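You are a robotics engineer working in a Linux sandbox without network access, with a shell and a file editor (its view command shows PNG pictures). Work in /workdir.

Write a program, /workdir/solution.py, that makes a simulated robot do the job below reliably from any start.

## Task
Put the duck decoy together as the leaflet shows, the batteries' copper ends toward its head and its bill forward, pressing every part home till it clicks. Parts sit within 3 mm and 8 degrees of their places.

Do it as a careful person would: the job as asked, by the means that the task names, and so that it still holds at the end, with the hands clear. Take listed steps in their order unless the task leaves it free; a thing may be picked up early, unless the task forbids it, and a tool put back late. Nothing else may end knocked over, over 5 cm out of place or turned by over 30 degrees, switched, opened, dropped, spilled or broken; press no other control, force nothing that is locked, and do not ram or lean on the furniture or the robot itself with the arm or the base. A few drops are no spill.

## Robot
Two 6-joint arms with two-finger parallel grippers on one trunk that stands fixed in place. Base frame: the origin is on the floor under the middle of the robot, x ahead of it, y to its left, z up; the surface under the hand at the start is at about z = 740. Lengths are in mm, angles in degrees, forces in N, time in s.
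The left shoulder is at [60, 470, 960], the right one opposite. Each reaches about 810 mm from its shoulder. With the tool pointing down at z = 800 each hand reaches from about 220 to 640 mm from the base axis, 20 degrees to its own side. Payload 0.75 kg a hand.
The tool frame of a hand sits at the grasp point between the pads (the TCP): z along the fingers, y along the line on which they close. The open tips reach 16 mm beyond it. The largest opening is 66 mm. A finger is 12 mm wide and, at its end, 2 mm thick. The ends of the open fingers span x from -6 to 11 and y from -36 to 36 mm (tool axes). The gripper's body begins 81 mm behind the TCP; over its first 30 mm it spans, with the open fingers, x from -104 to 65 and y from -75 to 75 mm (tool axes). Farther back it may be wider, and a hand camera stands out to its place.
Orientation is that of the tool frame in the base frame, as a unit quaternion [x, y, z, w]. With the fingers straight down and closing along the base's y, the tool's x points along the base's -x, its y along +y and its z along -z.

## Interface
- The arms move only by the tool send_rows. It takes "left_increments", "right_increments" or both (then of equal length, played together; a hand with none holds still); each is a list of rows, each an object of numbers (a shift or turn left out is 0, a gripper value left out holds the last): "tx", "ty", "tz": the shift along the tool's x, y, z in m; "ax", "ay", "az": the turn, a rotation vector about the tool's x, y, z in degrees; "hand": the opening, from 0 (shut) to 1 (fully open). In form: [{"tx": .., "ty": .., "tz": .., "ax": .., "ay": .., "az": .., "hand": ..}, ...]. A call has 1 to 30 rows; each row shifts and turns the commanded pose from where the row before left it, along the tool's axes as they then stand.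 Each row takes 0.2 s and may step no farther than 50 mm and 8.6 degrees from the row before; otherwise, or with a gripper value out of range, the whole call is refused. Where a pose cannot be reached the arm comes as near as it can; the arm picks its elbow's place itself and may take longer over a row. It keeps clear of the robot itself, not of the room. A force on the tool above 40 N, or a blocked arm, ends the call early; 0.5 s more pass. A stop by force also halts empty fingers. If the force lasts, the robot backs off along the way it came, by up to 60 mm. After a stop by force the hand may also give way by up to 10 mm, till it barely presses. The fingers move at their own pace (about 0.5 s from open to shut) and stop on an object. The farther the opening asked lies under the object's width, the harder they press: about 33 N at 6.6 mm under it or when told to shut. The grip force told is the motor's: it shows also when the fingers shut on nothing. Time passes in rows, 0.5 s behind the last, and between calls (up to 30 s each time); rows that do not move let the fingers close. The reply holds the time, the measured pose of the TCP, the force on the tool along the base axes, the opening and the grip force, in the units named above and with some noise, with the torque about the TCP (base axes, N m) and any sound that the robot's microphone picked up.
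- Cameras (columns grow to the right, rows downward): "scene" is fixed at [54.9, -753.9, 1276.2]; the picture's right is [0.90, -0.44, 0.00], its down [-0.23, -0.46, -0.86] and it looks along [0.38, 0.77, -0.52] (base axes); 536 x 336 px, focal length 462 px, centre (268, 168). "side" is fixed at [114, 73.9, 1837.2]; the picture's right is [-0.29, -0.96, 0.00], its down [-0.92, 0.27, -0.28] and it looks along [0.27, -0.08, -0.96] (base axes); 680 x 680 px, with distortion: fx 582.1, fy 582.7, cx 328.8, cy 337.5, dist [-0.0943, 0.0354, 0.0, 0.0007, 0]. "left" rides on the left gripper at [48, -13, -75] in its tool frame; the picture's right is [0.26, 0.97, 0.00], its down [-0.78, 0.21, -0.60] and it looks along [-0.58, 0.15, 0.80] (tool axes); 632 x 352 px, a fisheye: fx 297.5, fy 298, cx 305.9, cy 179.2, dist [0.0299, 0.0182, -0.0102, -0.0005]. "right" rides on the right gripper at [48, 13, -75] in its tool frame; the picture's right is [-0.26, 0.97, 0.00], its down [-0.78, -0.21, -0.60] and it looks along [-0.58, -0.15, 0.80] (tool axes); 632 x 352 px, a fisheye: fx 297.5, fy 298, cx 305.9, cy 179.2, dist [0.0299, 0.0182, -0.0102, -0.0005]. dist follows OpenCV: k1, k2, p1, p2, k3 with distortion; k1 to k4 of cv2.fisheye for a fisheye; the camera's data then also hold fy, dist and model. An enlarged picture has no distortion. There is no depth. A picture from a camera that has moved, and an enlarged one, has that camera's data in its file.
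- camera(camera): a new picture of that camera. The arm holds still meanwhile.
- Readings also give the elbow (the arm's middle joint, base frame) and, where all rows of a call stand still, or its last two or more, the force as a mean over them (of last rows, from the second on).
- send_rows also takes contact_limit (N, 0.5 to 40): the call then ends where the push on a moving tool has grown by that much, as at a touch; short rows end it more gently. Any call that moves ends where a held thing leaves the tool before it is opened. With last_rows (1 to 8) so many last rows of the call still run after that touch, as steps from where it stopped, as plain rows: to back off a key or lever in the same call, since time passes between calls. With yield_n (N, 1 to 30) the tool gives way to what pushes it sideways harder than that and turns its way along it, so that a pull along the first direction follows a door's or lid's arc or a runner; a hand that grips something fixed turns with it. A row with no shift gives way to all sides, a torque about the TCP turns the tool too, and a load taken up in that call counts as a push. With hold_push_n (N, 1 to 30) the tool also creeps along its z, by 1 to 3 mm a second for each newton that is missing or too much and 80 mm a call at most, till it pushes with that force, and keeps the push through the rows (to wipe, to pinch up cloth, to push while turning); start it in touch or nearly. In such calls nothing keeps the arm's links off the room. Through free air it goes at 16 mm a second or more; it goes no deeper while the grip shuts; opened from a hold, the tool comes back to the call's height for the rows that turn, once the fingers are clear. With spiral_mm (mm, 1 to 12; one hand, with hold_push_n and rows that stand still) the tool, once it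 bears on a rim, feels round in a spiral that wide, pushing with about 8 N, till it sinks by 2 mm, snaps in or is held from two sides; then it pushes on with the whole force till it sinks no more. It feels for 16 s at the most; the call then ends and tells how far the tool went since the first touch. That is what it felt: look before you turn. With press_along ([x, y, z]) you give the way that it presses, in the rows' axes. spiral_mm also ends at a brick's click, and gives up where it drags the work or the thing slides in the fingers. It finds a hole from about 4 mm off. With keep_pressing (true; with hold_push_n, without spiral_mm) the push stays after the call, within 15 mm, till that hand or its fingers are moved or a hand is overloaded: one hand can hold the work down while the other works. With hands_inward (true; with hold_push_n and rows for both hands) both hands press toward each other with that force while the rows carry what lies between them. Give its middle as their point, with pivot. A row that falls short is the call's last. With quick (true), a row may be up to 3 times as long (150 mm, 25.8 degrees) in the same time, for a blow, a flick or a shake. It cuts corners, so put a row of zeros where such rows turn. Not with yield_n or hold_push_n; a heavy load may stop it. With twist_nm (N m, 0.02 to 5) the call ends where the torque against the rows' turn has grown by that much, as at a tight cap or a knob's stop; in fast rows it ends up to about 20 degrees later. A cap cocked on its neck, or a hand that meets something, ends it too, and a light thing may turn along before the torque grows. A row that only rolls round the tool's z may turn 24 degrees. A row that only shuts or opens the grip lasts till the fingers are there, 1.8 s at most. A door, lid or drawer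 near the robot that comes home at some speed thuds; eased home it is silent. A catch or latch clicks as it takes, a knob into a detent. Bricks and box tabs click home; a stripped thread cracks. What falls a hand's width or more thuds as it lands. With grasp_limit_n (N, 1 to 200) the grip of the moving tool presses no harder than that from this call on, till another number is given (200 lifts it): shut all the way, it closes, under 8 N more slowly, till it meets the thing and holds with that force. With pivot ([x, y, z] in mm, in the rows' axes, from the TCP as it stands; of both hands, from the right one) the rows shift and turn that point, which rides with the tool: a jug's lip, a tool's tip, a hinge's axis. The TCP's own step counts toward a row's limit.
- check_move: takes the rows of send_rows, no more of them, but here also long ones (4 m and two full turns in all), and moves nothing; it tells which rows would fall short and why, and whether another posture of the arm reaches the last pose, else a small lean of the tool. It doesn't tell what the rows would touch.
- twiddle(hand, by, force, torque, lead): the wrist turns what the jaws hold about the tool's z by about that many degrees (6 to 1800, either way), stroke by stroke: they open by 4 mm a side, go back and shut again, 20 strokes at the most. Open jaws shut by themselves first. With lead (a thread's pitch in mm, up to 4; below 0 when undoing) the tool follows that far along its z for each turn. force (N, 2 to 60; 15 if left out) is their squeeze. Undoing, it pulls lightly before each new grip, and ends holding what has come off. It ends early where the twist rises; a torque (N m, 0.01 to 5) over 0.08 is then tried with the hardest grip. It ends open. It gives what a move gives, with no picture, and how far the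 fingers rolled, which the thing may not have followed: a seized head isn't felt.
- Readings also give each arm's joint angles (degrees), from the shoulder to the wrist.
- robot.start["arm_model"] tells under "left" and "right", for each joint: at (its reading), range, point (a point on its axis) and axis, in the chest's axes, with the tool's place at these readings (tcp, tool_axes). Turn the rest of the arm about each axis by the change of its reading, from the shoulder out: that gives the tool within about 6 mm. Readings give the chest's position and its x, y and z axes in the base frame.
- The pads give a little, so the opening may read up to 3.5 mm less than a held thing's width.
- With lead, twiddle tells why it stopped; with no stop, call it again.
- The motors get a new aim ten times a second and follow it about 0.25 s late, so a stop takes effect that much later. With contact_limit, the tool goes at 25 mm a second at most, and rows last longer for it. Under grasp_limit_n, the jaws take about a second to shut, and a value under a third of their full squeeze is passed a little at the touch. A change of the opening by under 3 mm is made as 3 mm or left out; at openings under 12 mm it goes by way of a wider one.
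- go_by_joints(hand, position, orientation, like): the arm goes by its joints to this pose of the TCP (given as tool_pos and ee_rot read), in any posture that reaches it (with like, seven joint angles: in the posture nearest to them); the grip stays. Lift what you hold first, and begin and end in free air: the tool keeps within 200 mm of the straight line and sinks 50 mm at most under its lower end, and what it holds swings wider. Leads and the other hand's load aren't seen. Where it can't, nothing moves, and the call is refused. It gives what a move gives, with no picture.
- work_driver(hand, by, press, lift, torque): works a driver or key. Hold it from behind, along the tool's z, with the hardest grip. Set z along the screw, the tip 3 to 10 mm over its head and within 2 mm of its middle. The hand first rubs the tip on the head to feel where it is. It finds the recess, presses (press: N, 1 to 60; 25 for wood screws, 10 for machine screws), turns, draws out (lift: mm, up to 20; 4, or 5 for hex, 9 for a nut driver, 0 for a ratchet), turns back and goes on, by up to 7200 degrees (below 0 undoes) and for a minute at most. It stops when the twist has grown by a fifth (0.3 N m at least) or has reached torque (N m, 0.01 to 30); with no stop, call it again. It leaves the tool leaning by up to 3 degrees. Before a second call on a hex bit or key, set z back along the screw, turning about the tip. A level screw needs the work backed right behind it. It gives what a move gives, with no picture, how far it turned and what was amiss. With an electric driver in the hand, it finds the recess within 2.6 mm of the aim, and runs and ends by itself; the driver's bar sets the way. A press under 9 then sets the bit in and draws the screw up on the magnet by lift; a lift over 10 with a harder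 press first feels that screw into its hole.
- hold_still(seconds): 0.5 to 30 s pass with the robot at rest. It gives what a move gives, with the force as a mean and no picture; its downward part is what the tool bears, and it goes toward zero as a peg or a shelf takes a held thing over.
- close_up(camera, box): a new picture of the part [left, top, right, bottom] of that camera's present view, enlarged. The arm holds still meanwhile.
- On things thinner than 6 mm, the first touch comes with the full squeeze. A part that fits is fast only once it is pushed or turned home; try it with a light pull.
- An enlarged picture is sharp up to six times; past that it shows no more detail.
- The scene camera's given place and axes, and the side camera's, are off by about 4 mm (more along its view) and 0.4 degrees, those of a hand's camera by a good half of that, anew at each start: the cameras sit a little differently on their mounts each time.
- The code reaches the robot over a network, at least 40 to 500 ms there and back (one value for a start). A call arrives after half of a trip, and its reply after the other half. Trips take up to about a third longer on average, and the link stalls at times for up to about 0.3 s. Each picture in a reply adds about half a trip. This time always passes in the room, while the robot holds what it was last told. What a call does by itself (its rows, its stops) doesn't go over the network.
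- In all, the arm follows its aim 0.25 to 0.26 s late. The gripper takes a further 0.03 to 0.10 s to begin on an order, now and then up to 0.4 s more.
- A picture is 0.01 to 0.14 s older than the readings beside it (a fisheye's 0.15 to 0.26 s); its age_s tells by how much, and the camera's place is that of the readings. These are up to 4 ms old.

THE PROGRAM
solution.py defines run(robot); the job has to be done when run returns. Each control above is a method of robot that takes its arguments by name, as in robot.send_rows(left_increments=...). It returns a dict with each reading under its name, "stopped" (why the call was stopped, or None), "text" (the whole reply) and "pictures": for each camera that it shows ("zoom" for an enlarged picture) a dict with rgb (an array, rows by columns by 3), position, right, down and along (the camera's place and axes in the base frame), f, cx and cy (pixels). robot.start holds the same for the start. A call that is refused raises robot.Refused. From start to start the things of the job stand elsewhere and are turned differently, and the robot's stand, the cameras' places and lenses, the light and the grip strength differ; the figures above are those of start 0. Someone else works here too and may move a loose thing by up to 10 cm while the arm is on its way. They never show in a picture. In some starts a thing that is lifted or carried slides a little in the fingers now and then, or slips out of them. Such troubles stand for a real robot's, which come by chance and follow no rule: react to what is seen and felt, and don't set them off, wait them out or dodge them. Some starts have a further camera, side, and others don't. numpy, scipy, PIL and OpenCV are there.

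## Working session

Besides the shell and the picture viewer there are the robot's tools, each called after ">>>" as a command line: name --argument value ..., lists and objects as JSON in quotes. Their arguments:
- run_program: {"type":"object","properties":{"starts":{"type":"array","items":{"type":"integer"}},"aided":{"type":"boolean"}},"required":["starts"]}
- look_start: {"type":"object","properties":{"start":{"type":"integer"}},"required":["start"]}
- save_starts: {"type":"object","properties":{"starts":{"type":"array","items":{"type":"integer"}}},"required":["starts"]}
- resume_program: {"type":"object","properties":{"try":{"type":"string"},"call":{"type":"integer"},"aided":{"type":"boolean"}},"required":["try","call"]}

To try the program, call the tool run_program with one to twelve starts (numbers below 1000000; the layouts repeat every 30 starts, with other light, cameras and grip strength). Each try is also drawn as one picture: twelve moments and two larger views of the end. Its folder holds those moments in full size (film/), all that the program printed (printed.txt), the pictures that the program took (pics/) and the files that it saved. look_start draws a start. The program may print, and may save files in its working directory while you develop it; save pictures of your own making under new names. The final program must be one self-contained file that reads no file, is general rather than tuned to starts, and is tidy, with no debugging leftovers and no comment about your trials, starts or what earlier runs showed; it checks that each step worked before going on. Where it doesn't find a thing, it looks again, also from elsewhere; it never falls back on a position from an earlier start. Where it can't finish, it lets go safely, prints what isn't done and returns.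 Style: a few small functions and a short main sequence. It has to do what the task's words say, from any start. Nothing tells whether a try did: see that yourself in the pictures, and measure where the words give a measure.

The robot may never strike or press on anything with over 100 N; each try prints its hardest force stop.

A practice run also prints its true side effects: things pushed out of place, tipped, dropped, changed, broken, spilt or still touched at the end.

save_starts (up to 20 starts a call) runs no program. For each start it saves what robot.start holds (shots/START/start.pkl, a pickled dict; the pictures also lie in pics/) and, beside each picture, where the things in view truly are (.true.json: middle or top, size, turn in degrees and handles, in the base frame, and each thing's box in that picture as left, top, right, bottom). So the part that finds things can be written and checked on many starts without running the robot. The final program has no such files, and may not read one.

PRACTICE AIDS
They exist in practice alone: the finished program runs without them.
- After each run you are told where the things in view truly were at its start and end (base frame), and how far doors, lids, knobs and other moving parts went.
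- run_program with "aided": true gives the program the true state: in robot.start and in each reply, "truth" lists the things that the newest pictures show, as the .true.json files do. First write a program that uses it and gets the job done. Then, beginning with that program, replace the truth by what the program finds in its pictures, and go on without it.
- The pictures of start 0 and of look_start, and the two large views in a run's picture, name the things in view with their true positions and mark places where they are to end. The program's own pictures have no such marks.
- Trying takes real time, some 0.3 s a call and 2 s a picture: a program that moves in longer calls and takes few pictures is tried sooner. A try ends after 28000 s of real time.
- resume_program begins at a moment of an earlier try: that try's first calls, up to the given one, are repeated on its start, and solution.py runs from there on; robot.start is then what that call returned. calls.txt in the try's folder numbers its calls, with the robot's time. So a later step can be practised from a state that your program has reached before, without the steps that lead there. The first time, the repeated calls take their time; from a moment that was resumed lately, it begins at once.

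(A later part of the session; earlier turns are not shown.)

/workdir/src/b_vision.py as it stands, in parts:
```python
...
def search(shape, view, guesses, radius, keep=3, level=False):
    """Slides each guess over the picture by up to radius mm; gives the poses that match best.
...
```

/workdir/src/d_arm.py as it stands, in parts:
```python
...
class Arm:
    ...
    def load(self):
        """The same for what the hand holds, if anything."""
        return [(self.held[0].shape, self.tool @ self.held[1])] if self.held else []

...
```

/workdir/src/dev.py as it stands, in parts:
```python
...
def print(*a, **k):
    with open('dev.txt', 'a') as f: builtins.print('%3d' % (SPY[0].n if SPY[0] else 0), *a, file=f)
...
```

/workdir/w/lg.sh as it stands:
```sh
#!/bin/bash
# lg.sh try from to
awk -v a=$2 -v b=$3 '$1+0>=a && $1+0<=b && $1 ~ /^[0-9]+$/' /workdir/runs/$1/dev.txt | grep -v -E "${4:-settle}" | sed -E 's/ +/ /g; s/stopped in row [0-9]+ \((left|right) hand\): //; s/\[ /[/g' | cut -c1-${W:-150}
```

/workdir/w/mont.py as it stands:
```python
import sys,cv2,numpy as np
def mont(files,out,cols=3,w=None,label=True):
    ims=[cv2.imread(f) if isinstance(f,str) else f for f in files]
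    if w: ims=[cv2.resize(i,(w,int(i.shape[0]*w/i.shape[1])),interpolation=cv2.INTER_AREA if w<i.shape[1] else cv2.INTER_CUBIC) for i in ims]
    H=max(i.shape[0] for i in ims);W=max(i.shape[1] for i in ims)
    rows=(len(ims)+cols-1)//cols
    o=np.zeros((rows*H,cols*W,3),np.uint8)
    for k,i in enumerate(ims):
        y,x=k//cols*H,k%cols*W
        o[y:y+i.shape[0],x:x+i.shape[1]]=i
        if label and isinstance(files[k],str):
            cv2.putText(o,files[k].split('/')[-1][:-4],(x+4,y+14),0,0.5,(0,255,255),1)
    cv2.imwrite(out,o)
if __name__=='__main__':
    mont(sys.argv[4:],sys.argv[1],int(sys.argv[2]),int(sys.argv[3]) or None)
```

>>> run_program --starts '[80,81,82,83,84,85,86,87]'

```text
start 80: the program ran to its end; ended at 1191 s after 525 calls; force stops 0; side effects: decoy receiver on the floor; picture: runs/038_start80/film.png
truly, at the start (base frame, mm): decoy battery middle [604.0, -201.0, 755.0], turned -170.0 degrees; decoy battery middle [418.0, -139.0, 753.0], turned -29.0 degrees; remote receiver middle [536.0, 409.0, 747.0], turned -88.0 degrees; battery hatch middle [473.0, 239.0, 752.0], turned -157.0 degrees; duck head middle [554.0, -308.0, 759.0], turned -163.0 degrees; decoy wing middle [316.0, 340.0, 759.0], turned 0.0 degrees; decoy wing middle [316.0, -150.0, 759.0], turned -180.0 degrees; duck decoy leaflet middle [727.0, 95.0, 873.0], turned -90.0 degrees; brown fuse middle [323.0, -515.0, 762.0], turned 0.0 degrees; yellow fuse middle [363.0, -515.0, 762.0], turned 0.0 degrees
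truly, at the end (base frame, mm): decoy battery middle [463.0, 95.0, 849.0], turned 0.0 degrees; decoy battery middle [411.0, 95.0, 849.0], turned 0.0 degrees; remote receiver middle [1028.0, -610.0, 7.0], turned -137.0 degrees; battery hatch middle [473.0, 239.0, 752.0], turned -157.0 degrees; duck head middle [554.0, -308.0, 759.0], turned -163.0 degrees; decoy wing middle [316.0, 340.0, 759.0], turned 0.0 degrees; decoy wing middle [316.0, -150.0, 759.0], turned -180.0 degrees; brown fuse middle [323.0, -515.0, 762.0], turned 0.0 degrees; yellow fuse middle [363.0, -515.0, 762.0], turned 0.0 degrees; green fuse middle [403.0, -515.0, 762.0], turned 0.0 degrees; orange fuse middle [443.0, -515.0, 762.0], turned 0.0 degrees; scrap tray middle [423.0, 733.0, 755.0], turned -90.0 degrees; red fuse middle [483.0, -515.0, 762.0], turned 0.0 degrees; white fuse middle [523.0, -515.0, 762.0], turned 0.0 degrees; fuse block lid middle [550.0, -720.0, 767.0], turned -90.0 degrees; blue fuse middle [563.0, -515.0, 762.0], turned 0.0 degrees
['receiver', 'hatch', 'head', 'wing', 'wing']

start 81: the program ran to its end; ended at 1111 s after 555 calls; force stops 0; side effects: none; picture: runs/038_start81/film.png
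truly, at the start (base frame, mm): decoy battery middle [517.0, 140.0, 753.0], turned 3.0 degrees; decoy battery middle [541.0, 8.0, 753.0], turned -156.0 degrees; remote receiver middle [532.0, 369.0, 747.0], turned 93.0 degrees; battery hatch middle [549.0, 631.0, 752.0], turned 110.0 degrees; duck head middle [518.0, -150.0, 759.0], turned -135.0 degrees; decoy wing middle [366.0, 490.0, 759.0], turned 0.0 degrees; decoy wing middle [366.0, 0.0, 759.0], turned -180.0 degrees; brown fuse middle [373.0, -365.0, 762.0], turned 0.0 degrees; yellow fuse middle [413.0, -365.0, 762.0], turned 0.0 degrees; green fuse middle [453.0, -365.0, 762.0], turned 0.0 degrees; orange fuse middle [493.0, -365.0, 762.0], turned 0.0 degrees; red fuse middle [533.0, -365.0, 762.0], turned 0.0 degrees
truly, at the end (base frame, mm): decoy battery middle [461.0, 245.0, 849.0], turned 0.0 degrees; decoy battery middle [513.0, 245.0, 849.0], turned 0.0 degrees; remote receiver middle [416.0, 245.0, 844.0], turned 0.0 degrees; battery hatch middle [473.0, 245.0, 873.0], turned 0.0 degrees; duck head middle [603.0, 246.0, 893.0], turned 0.0 degrees; decoy wing middle [510.0, 427.0, 824.0], turned 0.0 degrees; decoy wing middle [510.0, 63.0, 824.0], turned 0.0 degrees; brown fuse middle [373.0, -365.0, 762.0], turned 0.0 degrees; yellow fuse middle [413.0, -365.0, 762.0], turned 0.0 degrees; green fuse middle [453.0, -365.0, 762.0], turned 0.0 degrees
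[]

start 82: the program ran to its end; ended at 1151 s after 534 calls; force stops 0; side effects: none; picture: runs/038_start82/film.png
truly, at the start (base frame, mm): decoy battery middle [670.0, -449.0, 753.0], turned -77.0 degrees; decoy battery middle [455.0, -165.0, 753.0], turned 174.0 degrees; remote receiver middle [584.0, 237.0, 747.0], turned -170.0 degrees; battery hatch middle [510.0, 80.0, 752.0], turned 153.0 degrees; duck head middle [500.0, -405.0, 759.0], turned -179.0 degrees; decoy wing middle [366.0, 190.0, 759.0], turned 0.0 degrees; decoy wing middle [366.0, -300.0, 759.0], turned 180.0 degrees; yellow fuse middle [413.0, -665.0, 762.0], turned 0.0 degrees; brown fuse middle [373.0, -665.0, 762.0], turned 0.0 degrees; green fuse middle [453.0, -665.0, 762.0], turned 0.0 degrees; orange fuse middle [493.0, -665.0, 762.0], turned 0.0 degrees; red fuse middle [533.0, -665.0, 762.0], turned 0.0 degrees; duck decoy leaflet middle [750.0, 4.0, 873.0], turned -86.0 degrees; white fuse middle [573.0, -665.0, 762.0], turned 0.0 degrees
truly, at the end (base frame, mm): decoy battery middle [461.0, -55.0, 849.0], turned 0.0 degrees; decoy battery middle [513.0, -55.0, 849.0], turned 0.0 degrees; remote receiver middle [416.0, -55.0, 844.0], turned -1.0 degrees; battery hatch middle [473.0, -55.0, 873.0], turned -180.0 degrees; duck head middle [604.0, -56.0, 892.0], turned 2.0 degrees; decoy wing middle [510.0, 127.0, 824.0], turned 0.0 degrees; decoy wing middle [510.0, -237.0, 824.0], turned 0.0 degrees; brown fuse middle [373.0, -665.0, 762.0], turned 0.0 degrees; yellow fuse middle [413.0, -665.0, 762.0], turned 0.0 degrees; green fuse middle [453.0, -665.0, 762.0], turned 0.0 degrees; orange fuse middle [493.0, -665.0, 762.0], turned 0.0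 degrees; scrap tray middle [473.0, 583.0, 755.0], turned -90.0 degrees; red fuse middle [533.0, -665.0, 762.0], turned 0.0 degrees
[]

start 83: the program ran to its end; ended at 1315 s after 614 calls; force stops 1, the hardest at 40 N; side effects: none; picture: runs/038_start83/film.png
truly, at the start (base frame, mm): decoy battery middle [432.0, -103.0, 753.0], turned 114.0 degrees; decoy battery middle [721.0, -198.0, 753.0], turned -153.0 degrees; remote receiver middle [500.0, 302.0, 747.0], turned 27.0 degrees; battery hatch middle [690.0, 477.0, 752.0], turned -103.0 degrees; duck head middle [444.0, -269.0, 759.0], turned -21.0 degrees; decoy wing middle [316.0, 340.0, 759.0], turned 0.0 degrees; decoy wing middle [316.0, -150.0, 759.0], turned 180.0 degrees; duck decoy leaflet middle [699.0, 114.0, 873.0], turned -86.0 degrees
truly, at the end (base frame, mm): decoy battery middle [463.0, 95.0, 849.0], turned 0.0 degrees; decoy battery middle [411.0, 95.0, 849.0], turned 0.0 degrees; remote receiver middle [366.0, 95.0, 844.0], turned 0.0 degrees; battery hatch middle [423.0, 95.0, 873.0], turned -180.0 degrees; duck head middle [553.0, 96.0, 893.0], turned 2.0 degrees; decoy wing middle [460.0, 277.0, 824.0], turned 0.0 degrees; decoy wing middle [460.0, -87.0, 824.0], turned 0.0 degrees; brown fuse middle [323.0, -515.0, 762.0], turned 0.0 degrees; yellow fuse middle [363.0, -515.0, 762.0], turned 0.0 degrees; green fuse middle [403.0, -515.0, 762.0], turned 0.0 degrees; orange fuse middle [443.0, -515.0, 762.0], turned 0.0 degrees; scrap tray middle [423.0, 733.0, 755.0], turned -90.0 degrees; red fuse middle [483.0, -515.0, 762.0], turned 0.0 degrees; white fuse middle [523.0, -515.0, 762.0], turned 0.0 degrees; fuse block lid middle [550.0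, -720.0, 767.0], turned -90.0 degrees; blue fuse middle [563.0, -515.0, 762.0], turned 0.0 degrees
[]

start 84: the program ran to its end; ended at 1054 s after 491 calls; force stops 0; side effects: none; picture: runs/038_start84/film.png
truly, at the start (base frame, mm): decoy battery middle [612.0, -112.0, 753.0], turned -60.0 degrees; decoy battery middle [477.0, -223.0, 753.0], turned 47.0 degrees; remote receiver middle [394.0, 397.0, 747.0], turned -91.0 degrees; battery hatch middle [491.0, 283.0, 752.0], turned -155.0 degrees; duck head middle [684.0, -238.0, 759.0], turned -177.0 degrees; decoy wing middle [316.0, 340.0, 759.0], turned 0.0 degrees; decoy wing middle [316.0, -150.0, 759.0], turned 180.0 degrees; brown fuse middle [323.0, -515.0, 762.0], turned 0.0 degrees; yellow fuse middle [363.0, -515.0, 762.0], turned 0.0 degrees; green fuse middle [403.0, -515.0, 762.0], turned 0.0 degrees; fuse block lid middle [550.0, -720.0, 767.0], turned -90.0 degrees; orange fuse middle [443.0, -515.0, 762.0], turned 0.0 degrees; red fuse middle [483.0, -515.0, 762.0], turned 0.0 degrees; white fuse middle [523.0, -515.0, 762.0], turned 0.0 degrees; blue fuse middle [563.0, -515.0, 762.0], turned 0.0 degrees; duck decoy leaflet middle [727.0, 95.0, 873.0], turned -90.0 degrees
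truly, at the end (base frame, mm): decoy battery middle [463.0, 95.0, 849.0], turned -1.0 degrees; decoy battery middle [412.0, 95.0, 849.0], turned 0.0 degrees; remote receiver middle [366.0, 95.0, 844.0], turned 0.0 degrees; battery hatch middle [423.0, 95.0, 873.0], turned 180.0 degrees; duck head middle [553.0, 97.0, 893.0], turned 1.0 degrees; decoy wing middle [460.0, 277.0, 824.0], turned 0.0 degrees; decoy wing middle [460.0, -87.0, 824.0], turned 0.0 degrees; brown fuse middle [323.0, -515.0, 762.0], turned 0.0 degrees; yellow fuse middle [363.0, -515.0, 762.0], turned 0.0 degrees; green fuse middle [403.0, -515.0, 762.0], turned 0.0 degrees; orange fuse middle [443.0, -515.0, 762.0], turned 0.0 degrees; red fuse middle [483.0, -515.0, 762.0], turned 0.0 degrees; scrap tray middle [423.0, 733.0, 755.0], turned -90.0 degrees; white fuse middle [523.0, -515.0, 762.0], turned 0.0 degrees; fuse block lid middle [550.0, -720.0, 767.0], turned -90.0 degrees; blue fuse middle [563.0, -515.0, 762.0], turned 0.0 degrees
[]

start 85: the program ran to its end; ended at 1229 s after 579 calls; force stops 0; side effects: none; picture: runs/038_start85/film.png
truly, at the start (base frame, mm): decoy battery middle [578.0, -368.0, 753.0], turned 77.0 degrees; decoy battery middle [429.0, -329.0, 753.0], turned 165.0 degrees; remote receiver middle [679.0, 262.0, 747.0], turned 139.0 degrees; battery hatch middle [397.0, 160.0, 752.0], turned -106.0 degrees; duck head middle [389.0, -183.0, 759.0], turned 45.0 degrees; decoy wing middle [266.0, 240.0, 759.0], turned 0.0 degrees; decoy wing middle [266.0, -250.0, 759.0], turned 180.0 degrees; duck decoy leaflet middle [668.0, -58.0, 873.0], turned -91.0 degrees
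truly, at the end (base frame, mm): decoy battery middle [413.0, -5.0, 849.0], turned 1.0 degrees; decoy battery middle [361.0, -5.0, 849.0], turned 0.0 degrees; remote receiver middle [316.0, -5.0, 844.0], turned 1.0 degrees; battery hatch middle [373.0, -5.0, 873.0], turned 180.0 degrees; duck head middle [504.0, -7.0, 892.0], turned 0.0 degrees; decoy wing middle [410.0, 177.0, 824.0], turned 0.0 degrees; decoy wing middle [410.0, -187.0, 824.0], turned 0.0 degrees; brown fuse middle [273.0, -615.0, 762.0], turned 0.0 degrees; yellow fuse middle [313.0, -615.0, 762.0], turned 0.0 degrees; green fuse middle [353.0, -615.0, 762.0], turned 0.0 degrees; orange fuse middle [393.0, -615.0, 762.0], turned 0.0 degrees; red fuse middle [433.0, -615.0, 762.0], turned 0.0 degrees; scrap tray middle [373.0, 633.0, 755.0], turned -90.0 degrees; white fuse middle [473.0, -615.0, 762.0], turned 0.0 degrees; blue fuse middle [513.0, -615.0, 762.0], turned 0.0 degrees; fuse block lid middle [500.0, -820.0, 767.0], turned -90.0 degrees
[]

start 86: the program ran to its end; ended at 1482 s after 654 calls; force stops 0; side effects: none; picture: runs/038_start86/film.png
truly, at the start (base frame, mm): decoy battery middle [446.0, -203.0, 753.0], turned -1.0 degrees; decoy battery middle [366.0, -177.0, 753.0], turned 126.0 degrees; remote receiver middle [519.0, 359.0, 747.0], turned 126.0 degrees; battery hatch middle [426.0, 342.0, 752.0], turned 78.0 degrees; duck head middle [407.0, -6.0, 759.0], turned -88.0 degrees; decoy wing middle [266.0, 390.0, 759.0], turned 0.0 degrees; decoy wing middle [266.0, -100.0, 759.0], turned 180.0 degrees; duck decoy leaflet middle [665.0, 128.0, 873.0], turned -90.0 degrees
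truly, at the end (base frame, mm): decoy battery middle [413.0, 145.0, 849.0], turned 0.0 degrees; decoy battery middle [361.0, 145.0, 849.0], turned 0.0 degrees; remote receiver middle [316.0, 145.0, 844.0], turned 0.0 degrees; battery hatch middle [373.0, 145.0, 873.0], turned 0.0 degrees; duck head middle [504.0, 146.0, 892.0], turned 0.0 degrees; decoy wing middle [410.0, 327.0, 824.0], turned 0.0 degrees; decoy wing middle [410.0, -37.0, 824.0], turned 0.0 degrees; brown fuse middle [273.0, -465.0, 762.0], turned 0.0 degrees; yellow fuse middle [313.0, -465.0, 762.0], turned 0.0 degrees; green fuse middle [353.0, -465.0, 762.0], turned 0.0 degrees; orange fuse middle [393.0, -465.0, 762.0], turned 0.0 degrees; red fuse middle [433.0, -465.0, 762.0], turned 0.0 degrees; scrap tray middle [373.0, 783.0, 755.0], turned -90.0 degrees; fuse block lid middle [500.0, -670.0, 767.0], turned -90.0 degrees; white fuse middle [473.0, -465.0, 762.0], turned 0.0 degrees; blue fuse middle [513.0, -465.0, 762.0], turned 0.0 degrees
[]

start 87: the program ran to its end; ended at 1111 s after 498 calls; force stops 0; side effects: none; picture: runs/038_start87/film.png
truly, at the start (base frame, mm): decoy battery middle [380.0, -97.0, 753.0], turned 99.0 degrees; decoy battery middle [357.0, -323.0, 753.0], turned -51.0 degrees; remote receiver middle [507.0, 291.0, 747.0], turned 2.0 degrees; battery hatch middle [441.0, 181.0, 752.0], turned 145.0 degrees; duck head middle [410.0, -200.0, 759.0], turned 21.0 degrees; decoy wing middle [266.0, 290.0, 759.0], turned 0.0 degrees; decoy wing middle [266.0, -200.0, 759.0], turned 180.0 degrees; green fuse middle [353.0, -565.0, 762.0], turned 0.0 degrees; yellow fuse middle [313.0, -565.0, 762.0], turned 0.0 degrees; orange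 fuse middle [393.0, -565.0, 762.0], turned 0.0 degrees; brown fuse middle [273.0, -565.0, 762.0], turned 0.0 degrees; red fuse middle [433.0, -565.0, 762.0], turned 0.0 degrees; white fuse middle [473.0, -565.0, 762.0], turned 0.0 degrees
truly, at the end (base frame, mm): decoy battery middle [413.0, 45.0, 849.0], turned 1.0 degrees; decoy battery middle [361.0, 45.0, 849.0], turned 0.0 degrees; remote receiver middle [316.0, 45.0, 844.0], turned 0.0 degrees; battery hatch middle [373.0, 45.0, 873.0], turned 0.0 degrees; duck head middle [504.0, 46.0, 893.0], turned 0.0 degrees; decoy wing middle [410.0, 227.0, 824.0], turned 0.0 degrees; decoy wing middle [410.0, -137.0, 824.0], turned 0.0 degrees; brown fuse middle [273.0, -565.0, 762.0], turned 0.0 degrees; yellow fuse middle [313.0, -565.0, 762.0], turned 0.0 degrees; green fuse middle [353.0, -565.0, 762.0], turned 0.0 degrees; orange fuse middle [393.0, -565.0, 762.0], turned 0.0 degrees; red fuse middle [433.0, -565.0, 762.0], turned 0.0 degrees; scrap tray middle [373.0, 683.0, 755.0], turned -90.0 degrees; white fuse middle [473.0, -565.0, 762.0], turned 0.0 degrees; blue fuse middle [513.0, -565.0, 762.0], turned 0.0 degrees; fuse block lid middle [500.0, -770.0, 767.0], turned -90.0 degrees
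[]
```

```bash
cd /workdir; export OMP_NUM_THREADS=1 OPENBLAS_NUM_THREADS=1; python3 w/sm.py 038 | sed 's/ V[0-9]*//g' | cut -c1-1000; n=$(grep -m1 "STATE s2" runs/038_start80/dev.txt | awk '{print $1}'); w/lg.sh 038_start80 $n $((n+110)) "settle|duck \[|back \[|survey" | cut -c1-150 | head -70
```

```text
038_start80  | s0:94 TR26 HL26 I snap>8  | s1:151 TR50 HL26 I [193 battery caught on its way in] I [205 battery caught on its way in] I [217 battery caught on its way in] I [229 battery caught on its way in] TL26 I snap>14  | s2:278 TL26 [283 receiver is not as it was seen before] TL26 HR14 thud stop297 [297 left arm : held thing left tool; comma] thud, thu298 [523 receiver is not in sight]  | calls 525 real 1192 s robot 1190.9
038_start81  | s0:114 TR26 HL26 I snap>8  | s1:169 TL50 HR26 HL26 I snap>14  | s2:239 TL26 HR25 HL26 I f poke snap>14  | s3:323 TL47 I poke snap>14  | s4:369 TR35 HL41 I poke snap>20  | s5:436 TL15 [441 wing is not as it was seen before] TL15 I f snap>26  | s6:478 TL15 HR4 HL15 I f snap>26  | calls 555 real 1085 s robot 1110.7
038_start82  | s0:107 TR26 I snap>  | s1:141 TR26 I snap>8  | s2:174 TL25 HR26 I f poke snap>14  | s3:242 TL47 [256 left arm : held thing left tool; comma] TL47 I f f [292 rows must be a list of 1 to 30 entries] HR60 [296 hatch has slid in fingers] I f [315 hatch caught on its way in] I snap>14  | s4:337 TR35 HL35 I poke snap>20  | s5:411 TL15 I f snap>26 f  | s6:450 TR15 HL4 HR15 I f snap>14  | calls 533 real 1118 s robot 1150.7
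038_start83 [62 right hand's camera does not make out ]  | s0:156 TR50 HL26 I snap>  | s1:208 TR26 HL26 I snap>8  | s2:262 TL26 HR25 HL26 I snap>14  | s3:334 TL47 I snap>14  | s4:368 TR35 HL41 I poke [444 head has not clicked] TL41 I I f poke snap>26  | s5:503 TL15 I f snap>32  | s6:538 TR15 HL4 HR15 I f f snap>8  | calls 614 real 1255 s robot 1315.2
038_start84  | s0:87 TR50 HL26 I snap>8  | s1:143 TR50 HL26 I snap>14  | s2:196 TL26 HR25 HL26 I snap>14  | s3:271 TL47 I snap>8  | s4:301 TR15 HL35 I poke snap>26  | s5:376 TL15 I f snap>32 f  | s6:411 TR15 HL4 HR15 I f snap>  | calls 491 real 1038 s robot 1053.6
038_start85  | s0:130 TR26 I snap>  | s1:165 TR26 I snap>8  | s2:204 TL26 HR25 HL26 I f poke [284 receiver is not as it was seen before] TR26 I f poke [322 receiver is not as it was seen before] TR26 I snap>14  | s3:355 TL47 I snap>14  | s4:393 TR35 HL41 I poke snap>14  | s5:470 TL15 I snap>20 f  | s6:503 TR15 HL4 HR15 I snap> f  | calls 579 real 1220 s robot 1228.5
038_start86  | s0:130 TR50 [137 battery is not as it was seen before] TR50 HL26 I poke [193 battery is not as it was seen before] TL26 I snap>8  | s1:229 TR50 HL26 I snap>14 pop None 278 poke snap>8  | s2:293 TL26 HR25 HL26 I snap>14  | s3:369 [370 no hand can take hatch from where it s] TL12 [391 left arm : held thing left tool; comma] TL47 [410 left arm : held thing left tool; comma] TL47 I poke snap>14  | s4:467 TR35 HL41 I f poke snap>14  | s5:542 TL15 I f snap>14  | s6:577 TR15 HL4 HR15 I f snap>20 f  | calls 654 real 1473 s robot 1481.5
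038_start87  | s0:85 TR50 [94 right arm : held thing left tool; comm] TR50 HL26 I snap>  | s1:156 TR26 I snap>8  | s2:193 TL25 HR26 thud stop209 [209 left arm : held thing left tool; comma] TR25 HL26 I f poke snap>20  | s3:292 TL47 I snap>8  | s4:322 TR35 HL41 I poke snap>20  | s5:395 TL15 I f snap>26  | s6:425 TR15 HL4 HR15 I snap>8 f  | calls 498 real 1068 s robot 1110.4
278 wide [0.4 -0.4 1.1 -18.1 -7. -1.3] 0.74 257 False
278 look battery [0.6 -0.4 0.2 0.4 -7.3 -0.1] 0.73 256
278 STATE s2 call 278 time 584.7 real 597
279 receiver 35 L26[-0. -0. -1.] R25[0.2 0.9 0.3] L26[0.7 -0.2 -0.7] L26[-0.3 0. -1. ] [539.7 404.9 747.4]
283 look receiver [7.7 4.6 -0.2 -2.1 -0.2 8. ] 0.97 143
283 the receiver is not as it was seen before
284 receiver 35 L26[-0. -0.1 -1. ] R14[-0.4 0.8 -0.5] L26[0. -1. -0.2] L26[-0. 0. -1.] [547.5 409.5 747.2]
288 look receiver [0.3 0.4 0.2 -0.8 0.9 0.4] 0.97 148
291 at grasp [0.2 -0.3 0.6 0.2 0.2 -0. ] [0.6 -0.3 0.8]
292 width 25.0 26 [0.6 -0.6 0.2 -0. 0.1 -0.1] [2.2 0. 8.2]
294 in hand [-0.9 -0.3 0.5 -0.5 -1.1 -0.4] 0.98 49 slid [-0.9 -0.3 0.5 -0.3 -1.3 -0.3] 1.00 49
295 receiver 32 held R14[0.9 0.2 -0.3] L26[-0.1 -1. -0.1] L26[-0. 0. -1.] [395. -60.6 958. ]
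297 ** thud the held thing left the tool; the comma []
297 the left arm was stopped: the held thing left the tool; the commanded pose is now the measured one
298 ** thud, thud None []
299 opened [-0. 0.1 -0.1]
```

```bash
cd /workdir; export OMP_NUM_THREADS=1 OPENBLAS_NUM_THREADS=1; cat > w/slips.py <<'E'
import sys,glob,pickle,numpy as np,re
for t in sys.argv[1:]:
  for f in sorted(glob.glob(f'/workdir/runs/{t}_start*/log.pkl')):
    L=pickle.load(open(f,'rb'))
    dev=open(f.replace('log.pkl','dev.txt')).read().split('\n')
    for i,d in enumerate(L):
        if 'held thing left' in str(d.get('stopped')):
            side='left' if 'left_increments' in d['args'] else 'right'
            rows=d['args'].get(side+'_increments',[])
            m=re.search(r'row (\d+)',d['stopped']); k=int(m[1]) if m else 0
            r=rows[max(k-2,0)] if rows else {}
            sp=np.linalg.norm([r.get(a,0) for a in('tx','ty','tz')])*5000
            part=[l for l in dev if re.match(r' *\d+ (battery|receiver|hatch|head|wing) \d+',l) and int(l.split()[0])<=d['n']][-1]
            nxt=[l for l in dev if re.match(r' *\d+ (battery|receiver|hatch|head|wing) \d+',l) and int(l.split()[0])>d['n']]
            p=np.array(d[side+'_tool_pos'])
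            q=np.array(re.findall(r'\[([^\]]*)\]',nxt[0])[-1].split(),float) if nxt else None
            print(f.split('/')[3],d['n'],part.split()[1],side,'row',k,'/',len(rows),'v %.0f'%sp,'at',p.round(),'->',q is not None and (q-p).round())
E
python3 w/slips.py 029 031 033 034 036 037 038
```

```text
029_start10 99 battery right row 6 / 9 v 44 at [ 469. -234.  788.] -> [-28.  51. -38.]
029_start9 482 receiver right row 2 / 2 v 0 at [ 382. -144.  959.] -> [-34.  56.  -3.]
033_start25 165 battery right row 8 / 10 v 43 at [ 431. -327.  801.] -> [ -4.  -1. -46.]
033_start25 184 battery right row 9 / 12 v 48 at [ 425. -326.  796.] -> [ -4. -10. -42.]
033_start25 335 head right row 19 / 27 v 42 at [ 385. -134.  976.] -> [ 111. -206. -209.]
033_start51 116 battery right row 4 / 30 v 198 at [483.  -1. 917.] -> [   6.   20. -164.]
033_start52 95 battery right row 11 / 11 v 43 at [ 473. -178.  831.] -> [ -3.   8. -82.]
033_start52 301 hatch left row 5 / 9 v 50 at [522. 104. 799.] -> [ -3. -22. -56.]
034_start63 173 receiver left row 3 / 26 v 43 at [470. 223. 831.] -> [ 15.  34. -75.]
034_start64 272 hatch left row 12 / 22 v 119 at [464.  71. 921.] -> [  12.   49. -177.]
034_start66 323 head right row 1 / 2 v 0 at [ 351. -147.  933.] -> [190. 238. -66.]
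036_start73 299 hatch left row 8 / 10 v 43 at [589. 427. 816.] -> [ -0.   0. -73.]
036_start73 367 head right row 4 / 17 v 59 at [460. -58. 883.] -> [  -3.   63. -126.]
037_start70 299 receiver left row 8 / 8 v 43 at [374.  92. 918.] -> [ -1.   5. -70.]
037_start74 250 receiver left row 5 / 30 v 107 at [574. 400. 935.] -> [  11.  -37. -183.]
038_start80 297 receiver left row 23 / 23 v 104 at [413. -38. 972.] -> False
038_start82 256 hatch left row 9 / 9 v 58 at [526. 113. 818.] -> [ -1. -16. -74.]
038_start86 391 hatch left row 8 / 9 v 50 at [435. 357. 829.] -> [ -4.  -6. -84.]
038_start86 410 hatch left row 8 / 8 v 50 at [434. 350. 826.] -> [ -4.   2. -82.]
038_start87 94 battery right row 9 / 10 v 50 at [378. -91. 817.] -> [-20.  -5. -67.]
038_start87 209 receiver left row 8 / 8 v 169 at [427. -60. 940.] -> [  99. -183. -192.]
```

View /workdir/runs/038_start80/film.png

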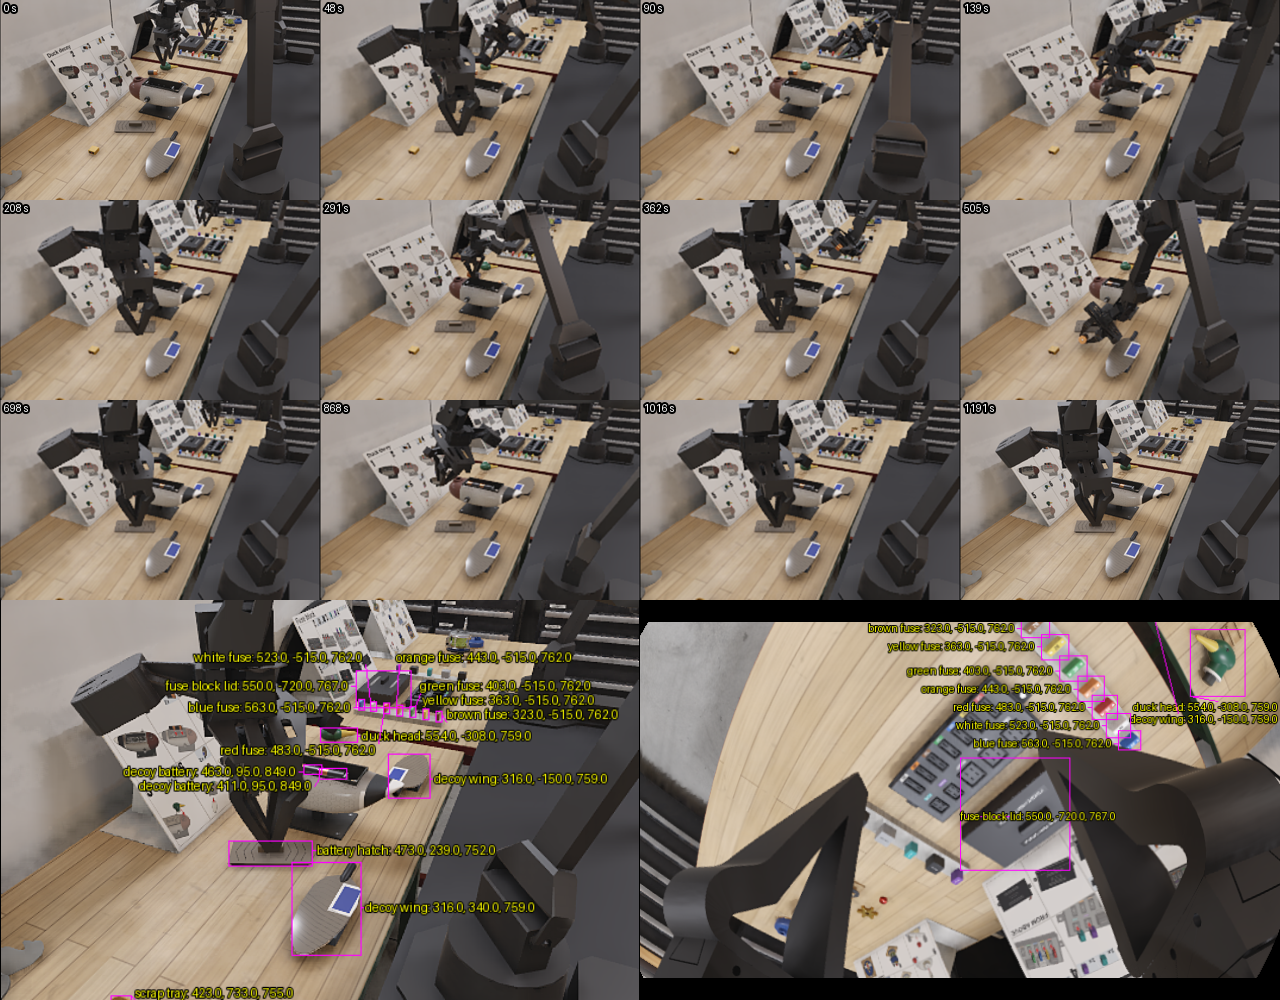

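```bash
cd /workdir; export OMP_NUM_THREADS=1 OPENBLAS_NUM_THREADS=1; sed -i "s/'->',q is not None/'z',__import__('scipy.spatial.transform').spatial.transform.Rotation.from_quat(d[side+'_ee_rot']).as_matrix()[:,2].round(1),'->',q is not None/" w/slips.py; python3 w/slips.py 029 031 033 034 036 037 038 | awk '{$5="";$6="";$7="";$8="";print}'; w/lg.sh 038_start82 270 320 "settle|duck \[|back \[|survey|wide" | cut -c1-150 | head -50
```

```text
029_start10 99 battery right     v 44 at [ 469. -234. 788.] z [-0.4 0.8 -0.5] -> [-28. 51. -38.]
029_start9 482 receiver right     v 0 at [ 382. -144. 959.] z [-0.2 1. -0. ] -> [-34. 56. -3.]
033_start25 165 battery right     v 43 at [ 431. -327. 801.] z [ 0. -0. -1.] -> [ -4. -1. -46.]
033_start25 184 battery right     v 48 at [ 425. -326. 796.] z [ 0.1 -0. -1. ] -> [ -4. -10. -42.]
033_start25 335 head right     v 42 at [ 385. -134. 976.] z [ 0.3 0.1 -0.9] -> [ 111. -206. -209.]
033_start51 116 battery right     v 198 at [483. -1. 917.] z [ 0.7 0.4 -0.6] -> [ 6. 20. -164.]
033_start52 95 battery right     v 43 at [ 473. -178. 831.] z [-0.2 0.2 -0.9] -> [ -3. 8. -82.]
033_start52 301 hatch left     v 50 at [522. 104. 799.] z [-0.2 -0.4 -0.9] -> [ -3. -22. -56.]
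034_start63 173 receiver left     v 43 at [470. 223. 831.] z [ 0. -0.1 -1. ] -> [ 15. 34. -75.]
034_start64 272 hatch left     v 119 at [464. 71. 921.] z [-0.1 -0.2 -1. ] -> [ 12. 49. -177.]
034_start66 323 head right     v 0 at [ 351. -147. 933.] z [-0.3 0.3 -0.9] -> [190. 238. -66.]
036_start73 299 hatch left     v 43 at [589. 427. 816.] z [-0. -0. -1.] -> [ -0. 0. -73.]
036_start73 367 head right     v 59 at [460. -58. 883.] z [-0. 0.2 -1. ] -> [ -3. 63. -126.]
037_start70 299 receiver left     v 43 at [374. 92. 918.] z [-0. 0.1 -1. ] -> [ -1. 5. -70.]
037_start74 250 receiver left     v 107 at [574. 400. 935.] z [-0. -0.1 -1. ] -> [ 11. -37. -183.]
038_start80 297 receiver left     v 104 at [413. -38. 972.] z [-0. -0.9 -0.4] -> False
038_start82 256 hatch left     v 58 at [526. 113. 818.] z [-0.2 -0.4 -0.9] -> [ -1. -16. -74.]
038_start86 391 hatch left     v 50 at [435. 357. 829.] z [-0. -0.3 -1. ] -> [ -4. -6. -84.]
038_start86 410 hatch left     v 50 at [434. 350. 826.] z [-0. -0. -1.] -> [ -4. 2. -82.]
038_start87 94 battery right     v 50 at [378. -91. 817.] z [ 0.1 -0. -1. ] -> [-20. -5. -67.]
038_start87 209 receiver left     v 169 at [427. -60. 940.] z [ 0.1 -0.7 -0.7] -> [ 99. -183. -192.]
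270 look hatch [0.2 0.2 0.1 -0.3 -0.2 0.2] 0.97 626
272 at grasp [-0.2 0.9 -0.3 0. 0.1 -0.1] [-2.2 1.3 1.6]
273 width 46.8 47 [-0.1 0.7 -0.3 -0.1 -0. -0. ] [-3. 3.1 3.1]
275 in hand [-0.6 -0.1 0.2 0. 0.3 -0. ] 0.97 464 slid [-0.6 -0.1 0.2 0. 0.3 -0. ] 0.97 464
276 hatch 5 held L48[0. -0.5 -0.9] [475.3 -57.1 864.7]
279 in hand [-0.1 -0.1 0.1 -0.1 -0. 0. ] 0.97 464 slid [-0.1 -0.1 0.1 -0.1 -0. 0. ] 0.97 465
282 second [0.1 -0.5 -2.2 -2. -0.1 0.1] 2 0.69 1110
288 above [0.1 -0.1 -1.2 0.1 0.2 -0. ] F [-0.3 0.8 -2.4]
289 in 1 [0.3 -0.2 2.5 -0.1 -0. -0.4] F [5.5 -5.7 -0.5] 46.8 False
290 ** None it sank and bears again, or is held from [[0.5, -0.3, 2.8]]
290 felt [1.1 -1.1 5. -2.4 -0.3 -0.2] F [-5.6 4.7 -0.4] 46.8 False
291 ** None it sank and bears again, or is held from [[-2.7, 3.1, -3.8]]
291 felt [-0.3 1.2 1.3 -5. 0.2 -1. ] F [2.3 -2.3 -0.9] 47.2 False
292 press 8 [1.6 -0. 31.3 -1.6 -1.8 -0.3] F [-5.4 5.3 -1.2] 47.2 False
292 the rows must be a list of 1 to 30 entries
294 hatch 37 held R60[0. 0.9 -0.4] L47[-0.1 -1. 0. ] L47[0. -0.7 -0.7] [381.8 79.7 984.3]
296 in hand [-2.6 -0.2 -1.3 1.5 -3.3 2.2] 0.52 478 slid [-4.7 1.2 0.8 -0.4 -6.3 0.3] 0.99 436
296 the hatch has slid in the fingers
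297 hatch 1 held L48[0. -0.6 -0.8] [475.3 -57.1 864.7]
301 in hand [-0.4 0.4 1. -0.1 0.3 0.4] 0.66 433 slid [-0.8 -0.1 3.4 -0.3 0.9 0.4] 0.98 430
304 second [0.1 0.2 -0.2 -1.6 -0.1 0.2] 2 0.75 923
309 above [-0.3 0.4 -0.3 0.2 0. -0.1] F [4.4 -4.7 -0.7]
310 in 1 [0.3 -0.3 5.1 -0.1 -0.4 -0.4] F [6. -5.4 0. ] 46.8 False
311 ** None it sank and bears again, or is held from [[-1.7, 1.4, -7.2]]
311 felt [-1.2 1.1 -2.3 -2.8 -1.8 0.5] F [2.1 -1.7 6.3] 47.2 False
312 press 8 [-0.2 2.3 3.1 -0.2 -0.9 0.1] F [-6.2 6.6 -1.5] 47.2 False
313 press 14 [-1.4 3.1 2.6 0.5 -0.6 -0.2] F [-1. 1.6 0.1] 47.2 False
314 press 20 [-1.7 3. 1.8 0.6 -0.6 -0.6] F [-3. 2.5 3.8] 47.2 False
315 press 4.0 [-0.3 0.7 4.4 0. -0.9 0. ] F [1.6 -1.4 -0.5] 47.2 False
315 the hatch caught on its way in
317 hatch 3 held L48[0. -0.5 -0.9] [475.3 -57.1 864.7]
320 in hand [0.2 0.3 -0.9 -1.4 -0.6 0. ] 0.77 426 slid [0.3 0. -2.3 -1.9 -3.2 -0.7] 0.97 421
```

```bash
cd /workdir; export OMP_NUM_THREADS=1 OPENBLAS_NUM_THREADS=1; python3 - <<'E'
import pickle,numpy as np
L=pickle.load(open('runs/038_start82/log.pkl','rb'))
for d in L:
    if 288<=d['n']<=293:
        rows=d['args'].get('left_increments',[])
        print(d['n'],d['call'],len(rows),[round(sum(r.get(a,0) for r in rows)*(1000 if a[0]=='t' else 1),1) for a in('tx','ty','tz','ax','ay','az')],d.get('left_tool_pos'),d.get('left_joint angles'))
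        if d['n']==292: print([l for l in d['text'].split('\n') if not l.startswith(('left','right','chest','time'))][:5])
E
w/lg.sh 038_start83 420 480 "settle|duck \[|back \[|survey|wide|opened" | cut -c1-130 | head -50; grep -m14 "sight\|first" runs/038_start83/dev.txt | tr -s ' ' | tr '\n' ';'; sed -n 15,32p runs/038_start83/dev.txt | tr -s ' ' | tr '\n' ';' | cut -c1-700
```

```text
288 send_rows 3 [16.5, -0.8, -28.4, 1.7, 2.0, 1.1] [471.9, -48.0, 892.1] [46.5, 65.8, 0.0, 16.0, 17.3, 79.1, 138.3]
289 send_rows 4 [-3.2, 0.1, 7.8, 0.0, 0.3, 0.3] [471.9, -48.1, 885.8] [46.5, 63.8, 0.0, 21.2, 17.5, 75.8, 136.9]
290 send_rows 3 [0, 0, 0, 0, 0, 0] [472.3, -49.1, 887.1] [46.0, 60.1, 0.0, 28.9, 19.8, 70.4, 134.4]
291 send_rows 3 [0, 0, 0, 0, 0, 0] [470.4, -46.9, 883.1] [45.3, 57.2, 0.0, 36.3, 23.5, 65.5, 130.2]
292 send_rows 5 [14.2, -1.6, -21.0, 2.2, -3.7, -0.1] [472.6, -47.4, 913.3] [46.4, 59.8, 0.0, 24.3, 17.6, 74.6, 136.2]
[]
293 hold_still 0 [0, 0, 0, 0, 0, 0] [472.7, -47.5, 913.3] [46.4, 60.1, 0.0, 23.7, 17.5, 75.0, 136.3]
420 press 20 [0.8 -0.1 1.3 -0.1 -0.3 0.1] F [9.3 -7.9 18. ] 38.0 False
421 press 4.0 [0.7 -0.1 1.3 -0.1 -0.1 -0. ] F [-0.4 0.3 4.5] 38.0 False
424 poke left [0.2 -0.2 -1. ]
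428 look head [-0.4 0.8 4.3 -0.1 -2. 0.5] 0.75 311
433 at grasp [0.1 1.4 0.4 0.1 -0. 0.1] [-0.1 0.6 1.3]
434 press 8 [-0.1 0. -1.1 0.1 -0.1 -0.1] F [2.6 -2.4 10.7] 0.0 False
435 press 14 [-2. 1.6 -1.4 0.2 0.1 0. ] F [-0.8 0.4 9. ] 0.0 False
436 press 20 [-2.3 1.2 -1.6 0.1 0.1 -0. ] F [2.3 -3.1 20.2] 0.0 False
437 press 26 [-2.9 1.7 -3.1 0.1 0.2 -0. ] F [4.6 -4.8 23.6] 0.0 False
438 press 32 [-3. 1.8 -3.2 0.1 0.1 -0.2] F [4.9 -4.7 28.6] 0.0 False
439 press 38 [-3.1 1.9 -3.4 0.2 0.1 -0.2] F [1.9 -3.3 31.9] 0.0 False
440 press 44 [-3.7 2.4 -3.9 0.3 0.2 -0.2] F [2.2 -2.1 29.9] 0.0 False
441 press 50 [-3.7 2.7 -4. 0.4 0.2 -0. ] F [5.5 -5.4 38.3] 0.0 False
442 ** None the force on the tool passed its limit a []
442 press 4.0 [-2.4 1.2 -2.6 0.1 -0.1 -0.1] F [1.5 -1.7 0.3] 0.0 False
444 the head has not clicked
445 head 4 L41[0.7 0. -0.7] L41[0.7 0. -0.7] [534.7 100.4 871.5]
449 look head [-0. 1.2 -2. -1.7 -0.1 -2.2] 0.78 286
451 at grasp [-0.9 1.1 -0.1 0.1 0.1 0. ] [-2.3 2.5 0.1]
452 width 38.3 41 [-0.5 -0. 0.6 0.2 0. -0.4] [-4.3 2. 2.7]
454 in hand [-2.2 0.3 4.4 1.7 -5.7 -0.2] 0.77 234 slid [-2.2 0.3 4.4 1.5 -5.8 -0.3] 0.77 234
455 head 1 held L39[0.6 0. -0.8] [534.4 99.8 865.9]
458 in hand [-0.6 -0. 0. -0. 0.1 -0. ] 0.38 232 slid [-2.7 -0.6 6.8 1.1 -7. -0.4] 0.80 219
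461 second [-1.2 -0.9 -4. -0.2 -0.4 -0.8] 2 0.53 439
465 something is in the left hand's way
466 head 1 held L39[0.5 0.1 -0.8] [534.4 99.8 865.9]
469 in hand [-0.9 -0.1 0. 0. 0.2 0.1] 0.44 212 slid [-5.2 0.4 0.2 -0.3 -5.4 0.8] 0.88 204
472 second [1.8 0.4 4.6 0.2 -0.1 0. ] 2 0.56 445
476 above [-0.4 0.5 -1.4 0.1 -0.1 0. ] F [1.9 -1.5 0.9]
477 in 10 [1. 0.7 3.1 -0.3 -0.3 0. ] F [1.2 -2. 6.6] 38.3 False
478 felt [-2. -1.1 5.7 -0.3 -1.5 0.1] F [1.4 1.8 15.1] 38.0 False
479 press 8 [-0.4 -1.1 5.6 0. -0.5 -0.3] F [0.3 4.5 9.1] 38.0 False
480 press 14 [-0.2 -1. 5.6 0. -0.5 -0.3] F [2.4 -0.5 17.3] 38.0 False
 9 first right 0 0.93 246; 13 sight right 0.35 494; 17 sight right 0.31 507; 21 sight right 0.37 574; 24 sight right 0.65 575; 27 sight right 0.50 553; 31 sight right 0.53 556; 34 sight right 0.31 453; 38 sight right 0.31 549; 42 sight right 0.39 563; 45 sight right 0.64 538; 49 sight right 0.81 459; 52 sight right 0.92 514; 55 sight right 0.92 347; 59 sight right 0.93 323; 62 sight right 0.91 414; 62 the right hand's camera does not make out the duck; 66 sight right 0.92 568; 69 sight right 0.90 522; 73 sight right 0.96 645; 76 sight right 0.94 614; 80 sight right 0.94 635; 84 sight right 0.92 582; 87 sight right 0.88 566; 93 sight left 0.87 505; 96 sight left 0.88 541; 99 sight left 0.91 565;103 sight left 0.97 626;106 sight left 0.86 502;109 sight left 0.95 453;112 sight left 0.90 473;112 duck [427.4 99.7 864.1 0. 0. 0. ] 4.706332700622795 [-2.2 -0.1 0.2 6.5 -1.4 0.7 -0.5 -1.2 3.5 -0.1 0.1 0. ] [ 0. 0.3 -0.3 -1.5 -0.4 -1.9 -4.8 1.4 3.9 -0.3 0.3 0. ];
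```

```bash
cd /workdir; cat > w/hp.py <<'E'
import sys,glob,re
for t in sys.argv[2:]:
  for f in sorted(glob.glob(f'/workdir/runs/{t}_start*/dev.txt')):
    part=None;rec=None
    for l in open(f):
        l=re.sub(r' +',' ',l.replace('[ ','[')).strip()
        m=re.match(r'\d+ (battery|receiver|hatch|head|wing) \d+ ',l)
        if m: part=m[1]
        if ' poke ' in l and part==sys.argv[1]: rec=[f.split('/')[3][9:],l.split(None,2)[2][0]+l.split('[')[1][:-1].replace(' ',',')];continue
        if not rec: continue
        m=re.search(r'press (\S+) \[([^\]]*)\] F \[([^\]]*)\] (\S+) (\S+)',l)
        if m and '.' not in m[1]: g=list(map(float,m[2].split()));rec.append('%.0f,%.0f%s'%(g[0],g[1],'*' if m[5]=='True' else ''))
        if re.search('STATE|\d the |calls',l): print(*rec);rec=None
E
python3 w/hp.py head 036 037 038
```

```text
62 l0.2,-0.2,-1., -0,0 -1,1 -2,2 -4,2 -5,4 -5,4 -5,4*
65 r0.2,0.2,-1., 0,-0 -1,-1 -2,-2 -2,-3*
66 l0.2,-0.2,-1., -2,2 -3,2 -3,2 -4,3 -4,4 -5,5 -7,6*
68 r0.5,0.,-0.9 0,1 0,-0 -2,-1 -4,-1*
69 l0.2,-0.2,-1., -1,1 -2,1 -3,2 -5,4 -5,5*
70 l0.2,-0.2,-1., -2,2 -3,3 -4,4 -5,4 -6,5 -7,6*
71 l0.,-0.,-1. 0,-0 1,0 3,1 3,2*
73 l0.2,-0.2,-1., -0,0 -1,1 -2,2 -4,3 -4,4*
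70 l0.2,-0.2,-1., -1,1 -1,1 -1,1 -2,2 -4,3*
72 l0.5,-0.5,-0.7 0,-1 0,-0 -2,1 -2,2*
74 l0.2,-0.2,-1., -1,0 -1,1 -2,2 -3,3 -4,3*
75 r0.,0.3,-1., 0,0 -1,-0 -2,-1 -2,-1 -3,-3*
76 l0.2,-0.2,-1., -0,0 -4,2 -5,3 -5,5 -6,5 -6,6 -6,6 -6,6
77 r0.2,0.2,-1., 0,-0 -0,-1 -1,-2 -3,-4*
78 r-0.,0.3,-1.,
78 r-0.,0.3,-1., -0,0 -1,-2 -2,-3 -1,-4 -2,-4 -2,-5 -2,-3
79 l0.2,-0.2,-1.,
79 l0.2,-0.2,-1., -1,0 -1,1 -2,3 -2,4 -6,5*
81 l0.2,-0.2,-1., -1,0 -0,-1 -1,-1 -2,1*
82 r0.4,0.4,-0.9 0,0 -2,-1 -2,-2 -4,-2*
83 l0.2,-0.2,-1., -0,0 -2,2 -2,1 -3,2 -3,2 -3,2 -4,2 -4,3
83 l0.2,-0.2,-1., -0,1 -0,1 -1,2 -2,3 -2,4*
84 l0.2,-0.2,-1., -0,0 -2,2 -2,2 -4,2 -4,2*
85 r0.,0.5,-0.9 -0,1 -0,1 -2,-1*
86 l0.,-0.,-1. -1,1 -1,2 0,5*
87 l0.2,-0.2,-1., 1,-0 -1,-0 -2,1 -3,2*/workdir/w/hp.py:13: SyntaxWarning: invalid escape sequence '\d'
  if re.search('STATE|\d the |calls',l): print(*rec);rec=None
```

```bash
cd /workdir/w; export OMP_NUM_THREADS=1 OPENBLAS_NUM_THREADS=1; cat t33.py | head -40; ls ../runs/038_start83/pics | head -8
```

```text
from dv import *
from mont import mont
import sys,time
ims=[]
for arg in sys.argv[1:]:
    run,k,*ns=arg.split(',');k=int(k);V,duck=views(run);b=Bench(R,all_parts());b.duck=duck
    D=pickle.load(open(f'/workdir/runs/{run}/s{k}.pkl','rb'));b.leaflet=D['leaflet']
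    for p,d in zip(b.parts,D['parts']): p.place=d['place'] and Place(*d['place'][:4])
    p=b.parts[k];p.place=None;vs=[min(V,key=lambda v:abs(v.n-int(n))) for n in ns];it=iter(vs);b.view_of=lambda *a,**k:next(it);t=time.time()
    print(arg,[unit(v.eye-duck[:3,3]) for v in vs])
    ok=search_duck(b,p);print(ok,'%.0f s'%(time.time()-t))
    ims+=[draw(v,[(p.shape,p.place.pose)] if ok else [],scale=300/v.rgb.shape[1]) for v in vs]
    if ok:
        t=time.time();s=plan(b,p) or plan(b,p,1) or plan(b,p,3);print([(x.arm.name,x.grasp.width,round(x.cost)) for x in s],time.time()-t)
mont(ims,'a.png',4)
000_left.json
000_left.png
000_right.json
000_right.png
000_scene.json
000_scene.png
000_side.json
000_side.png
```

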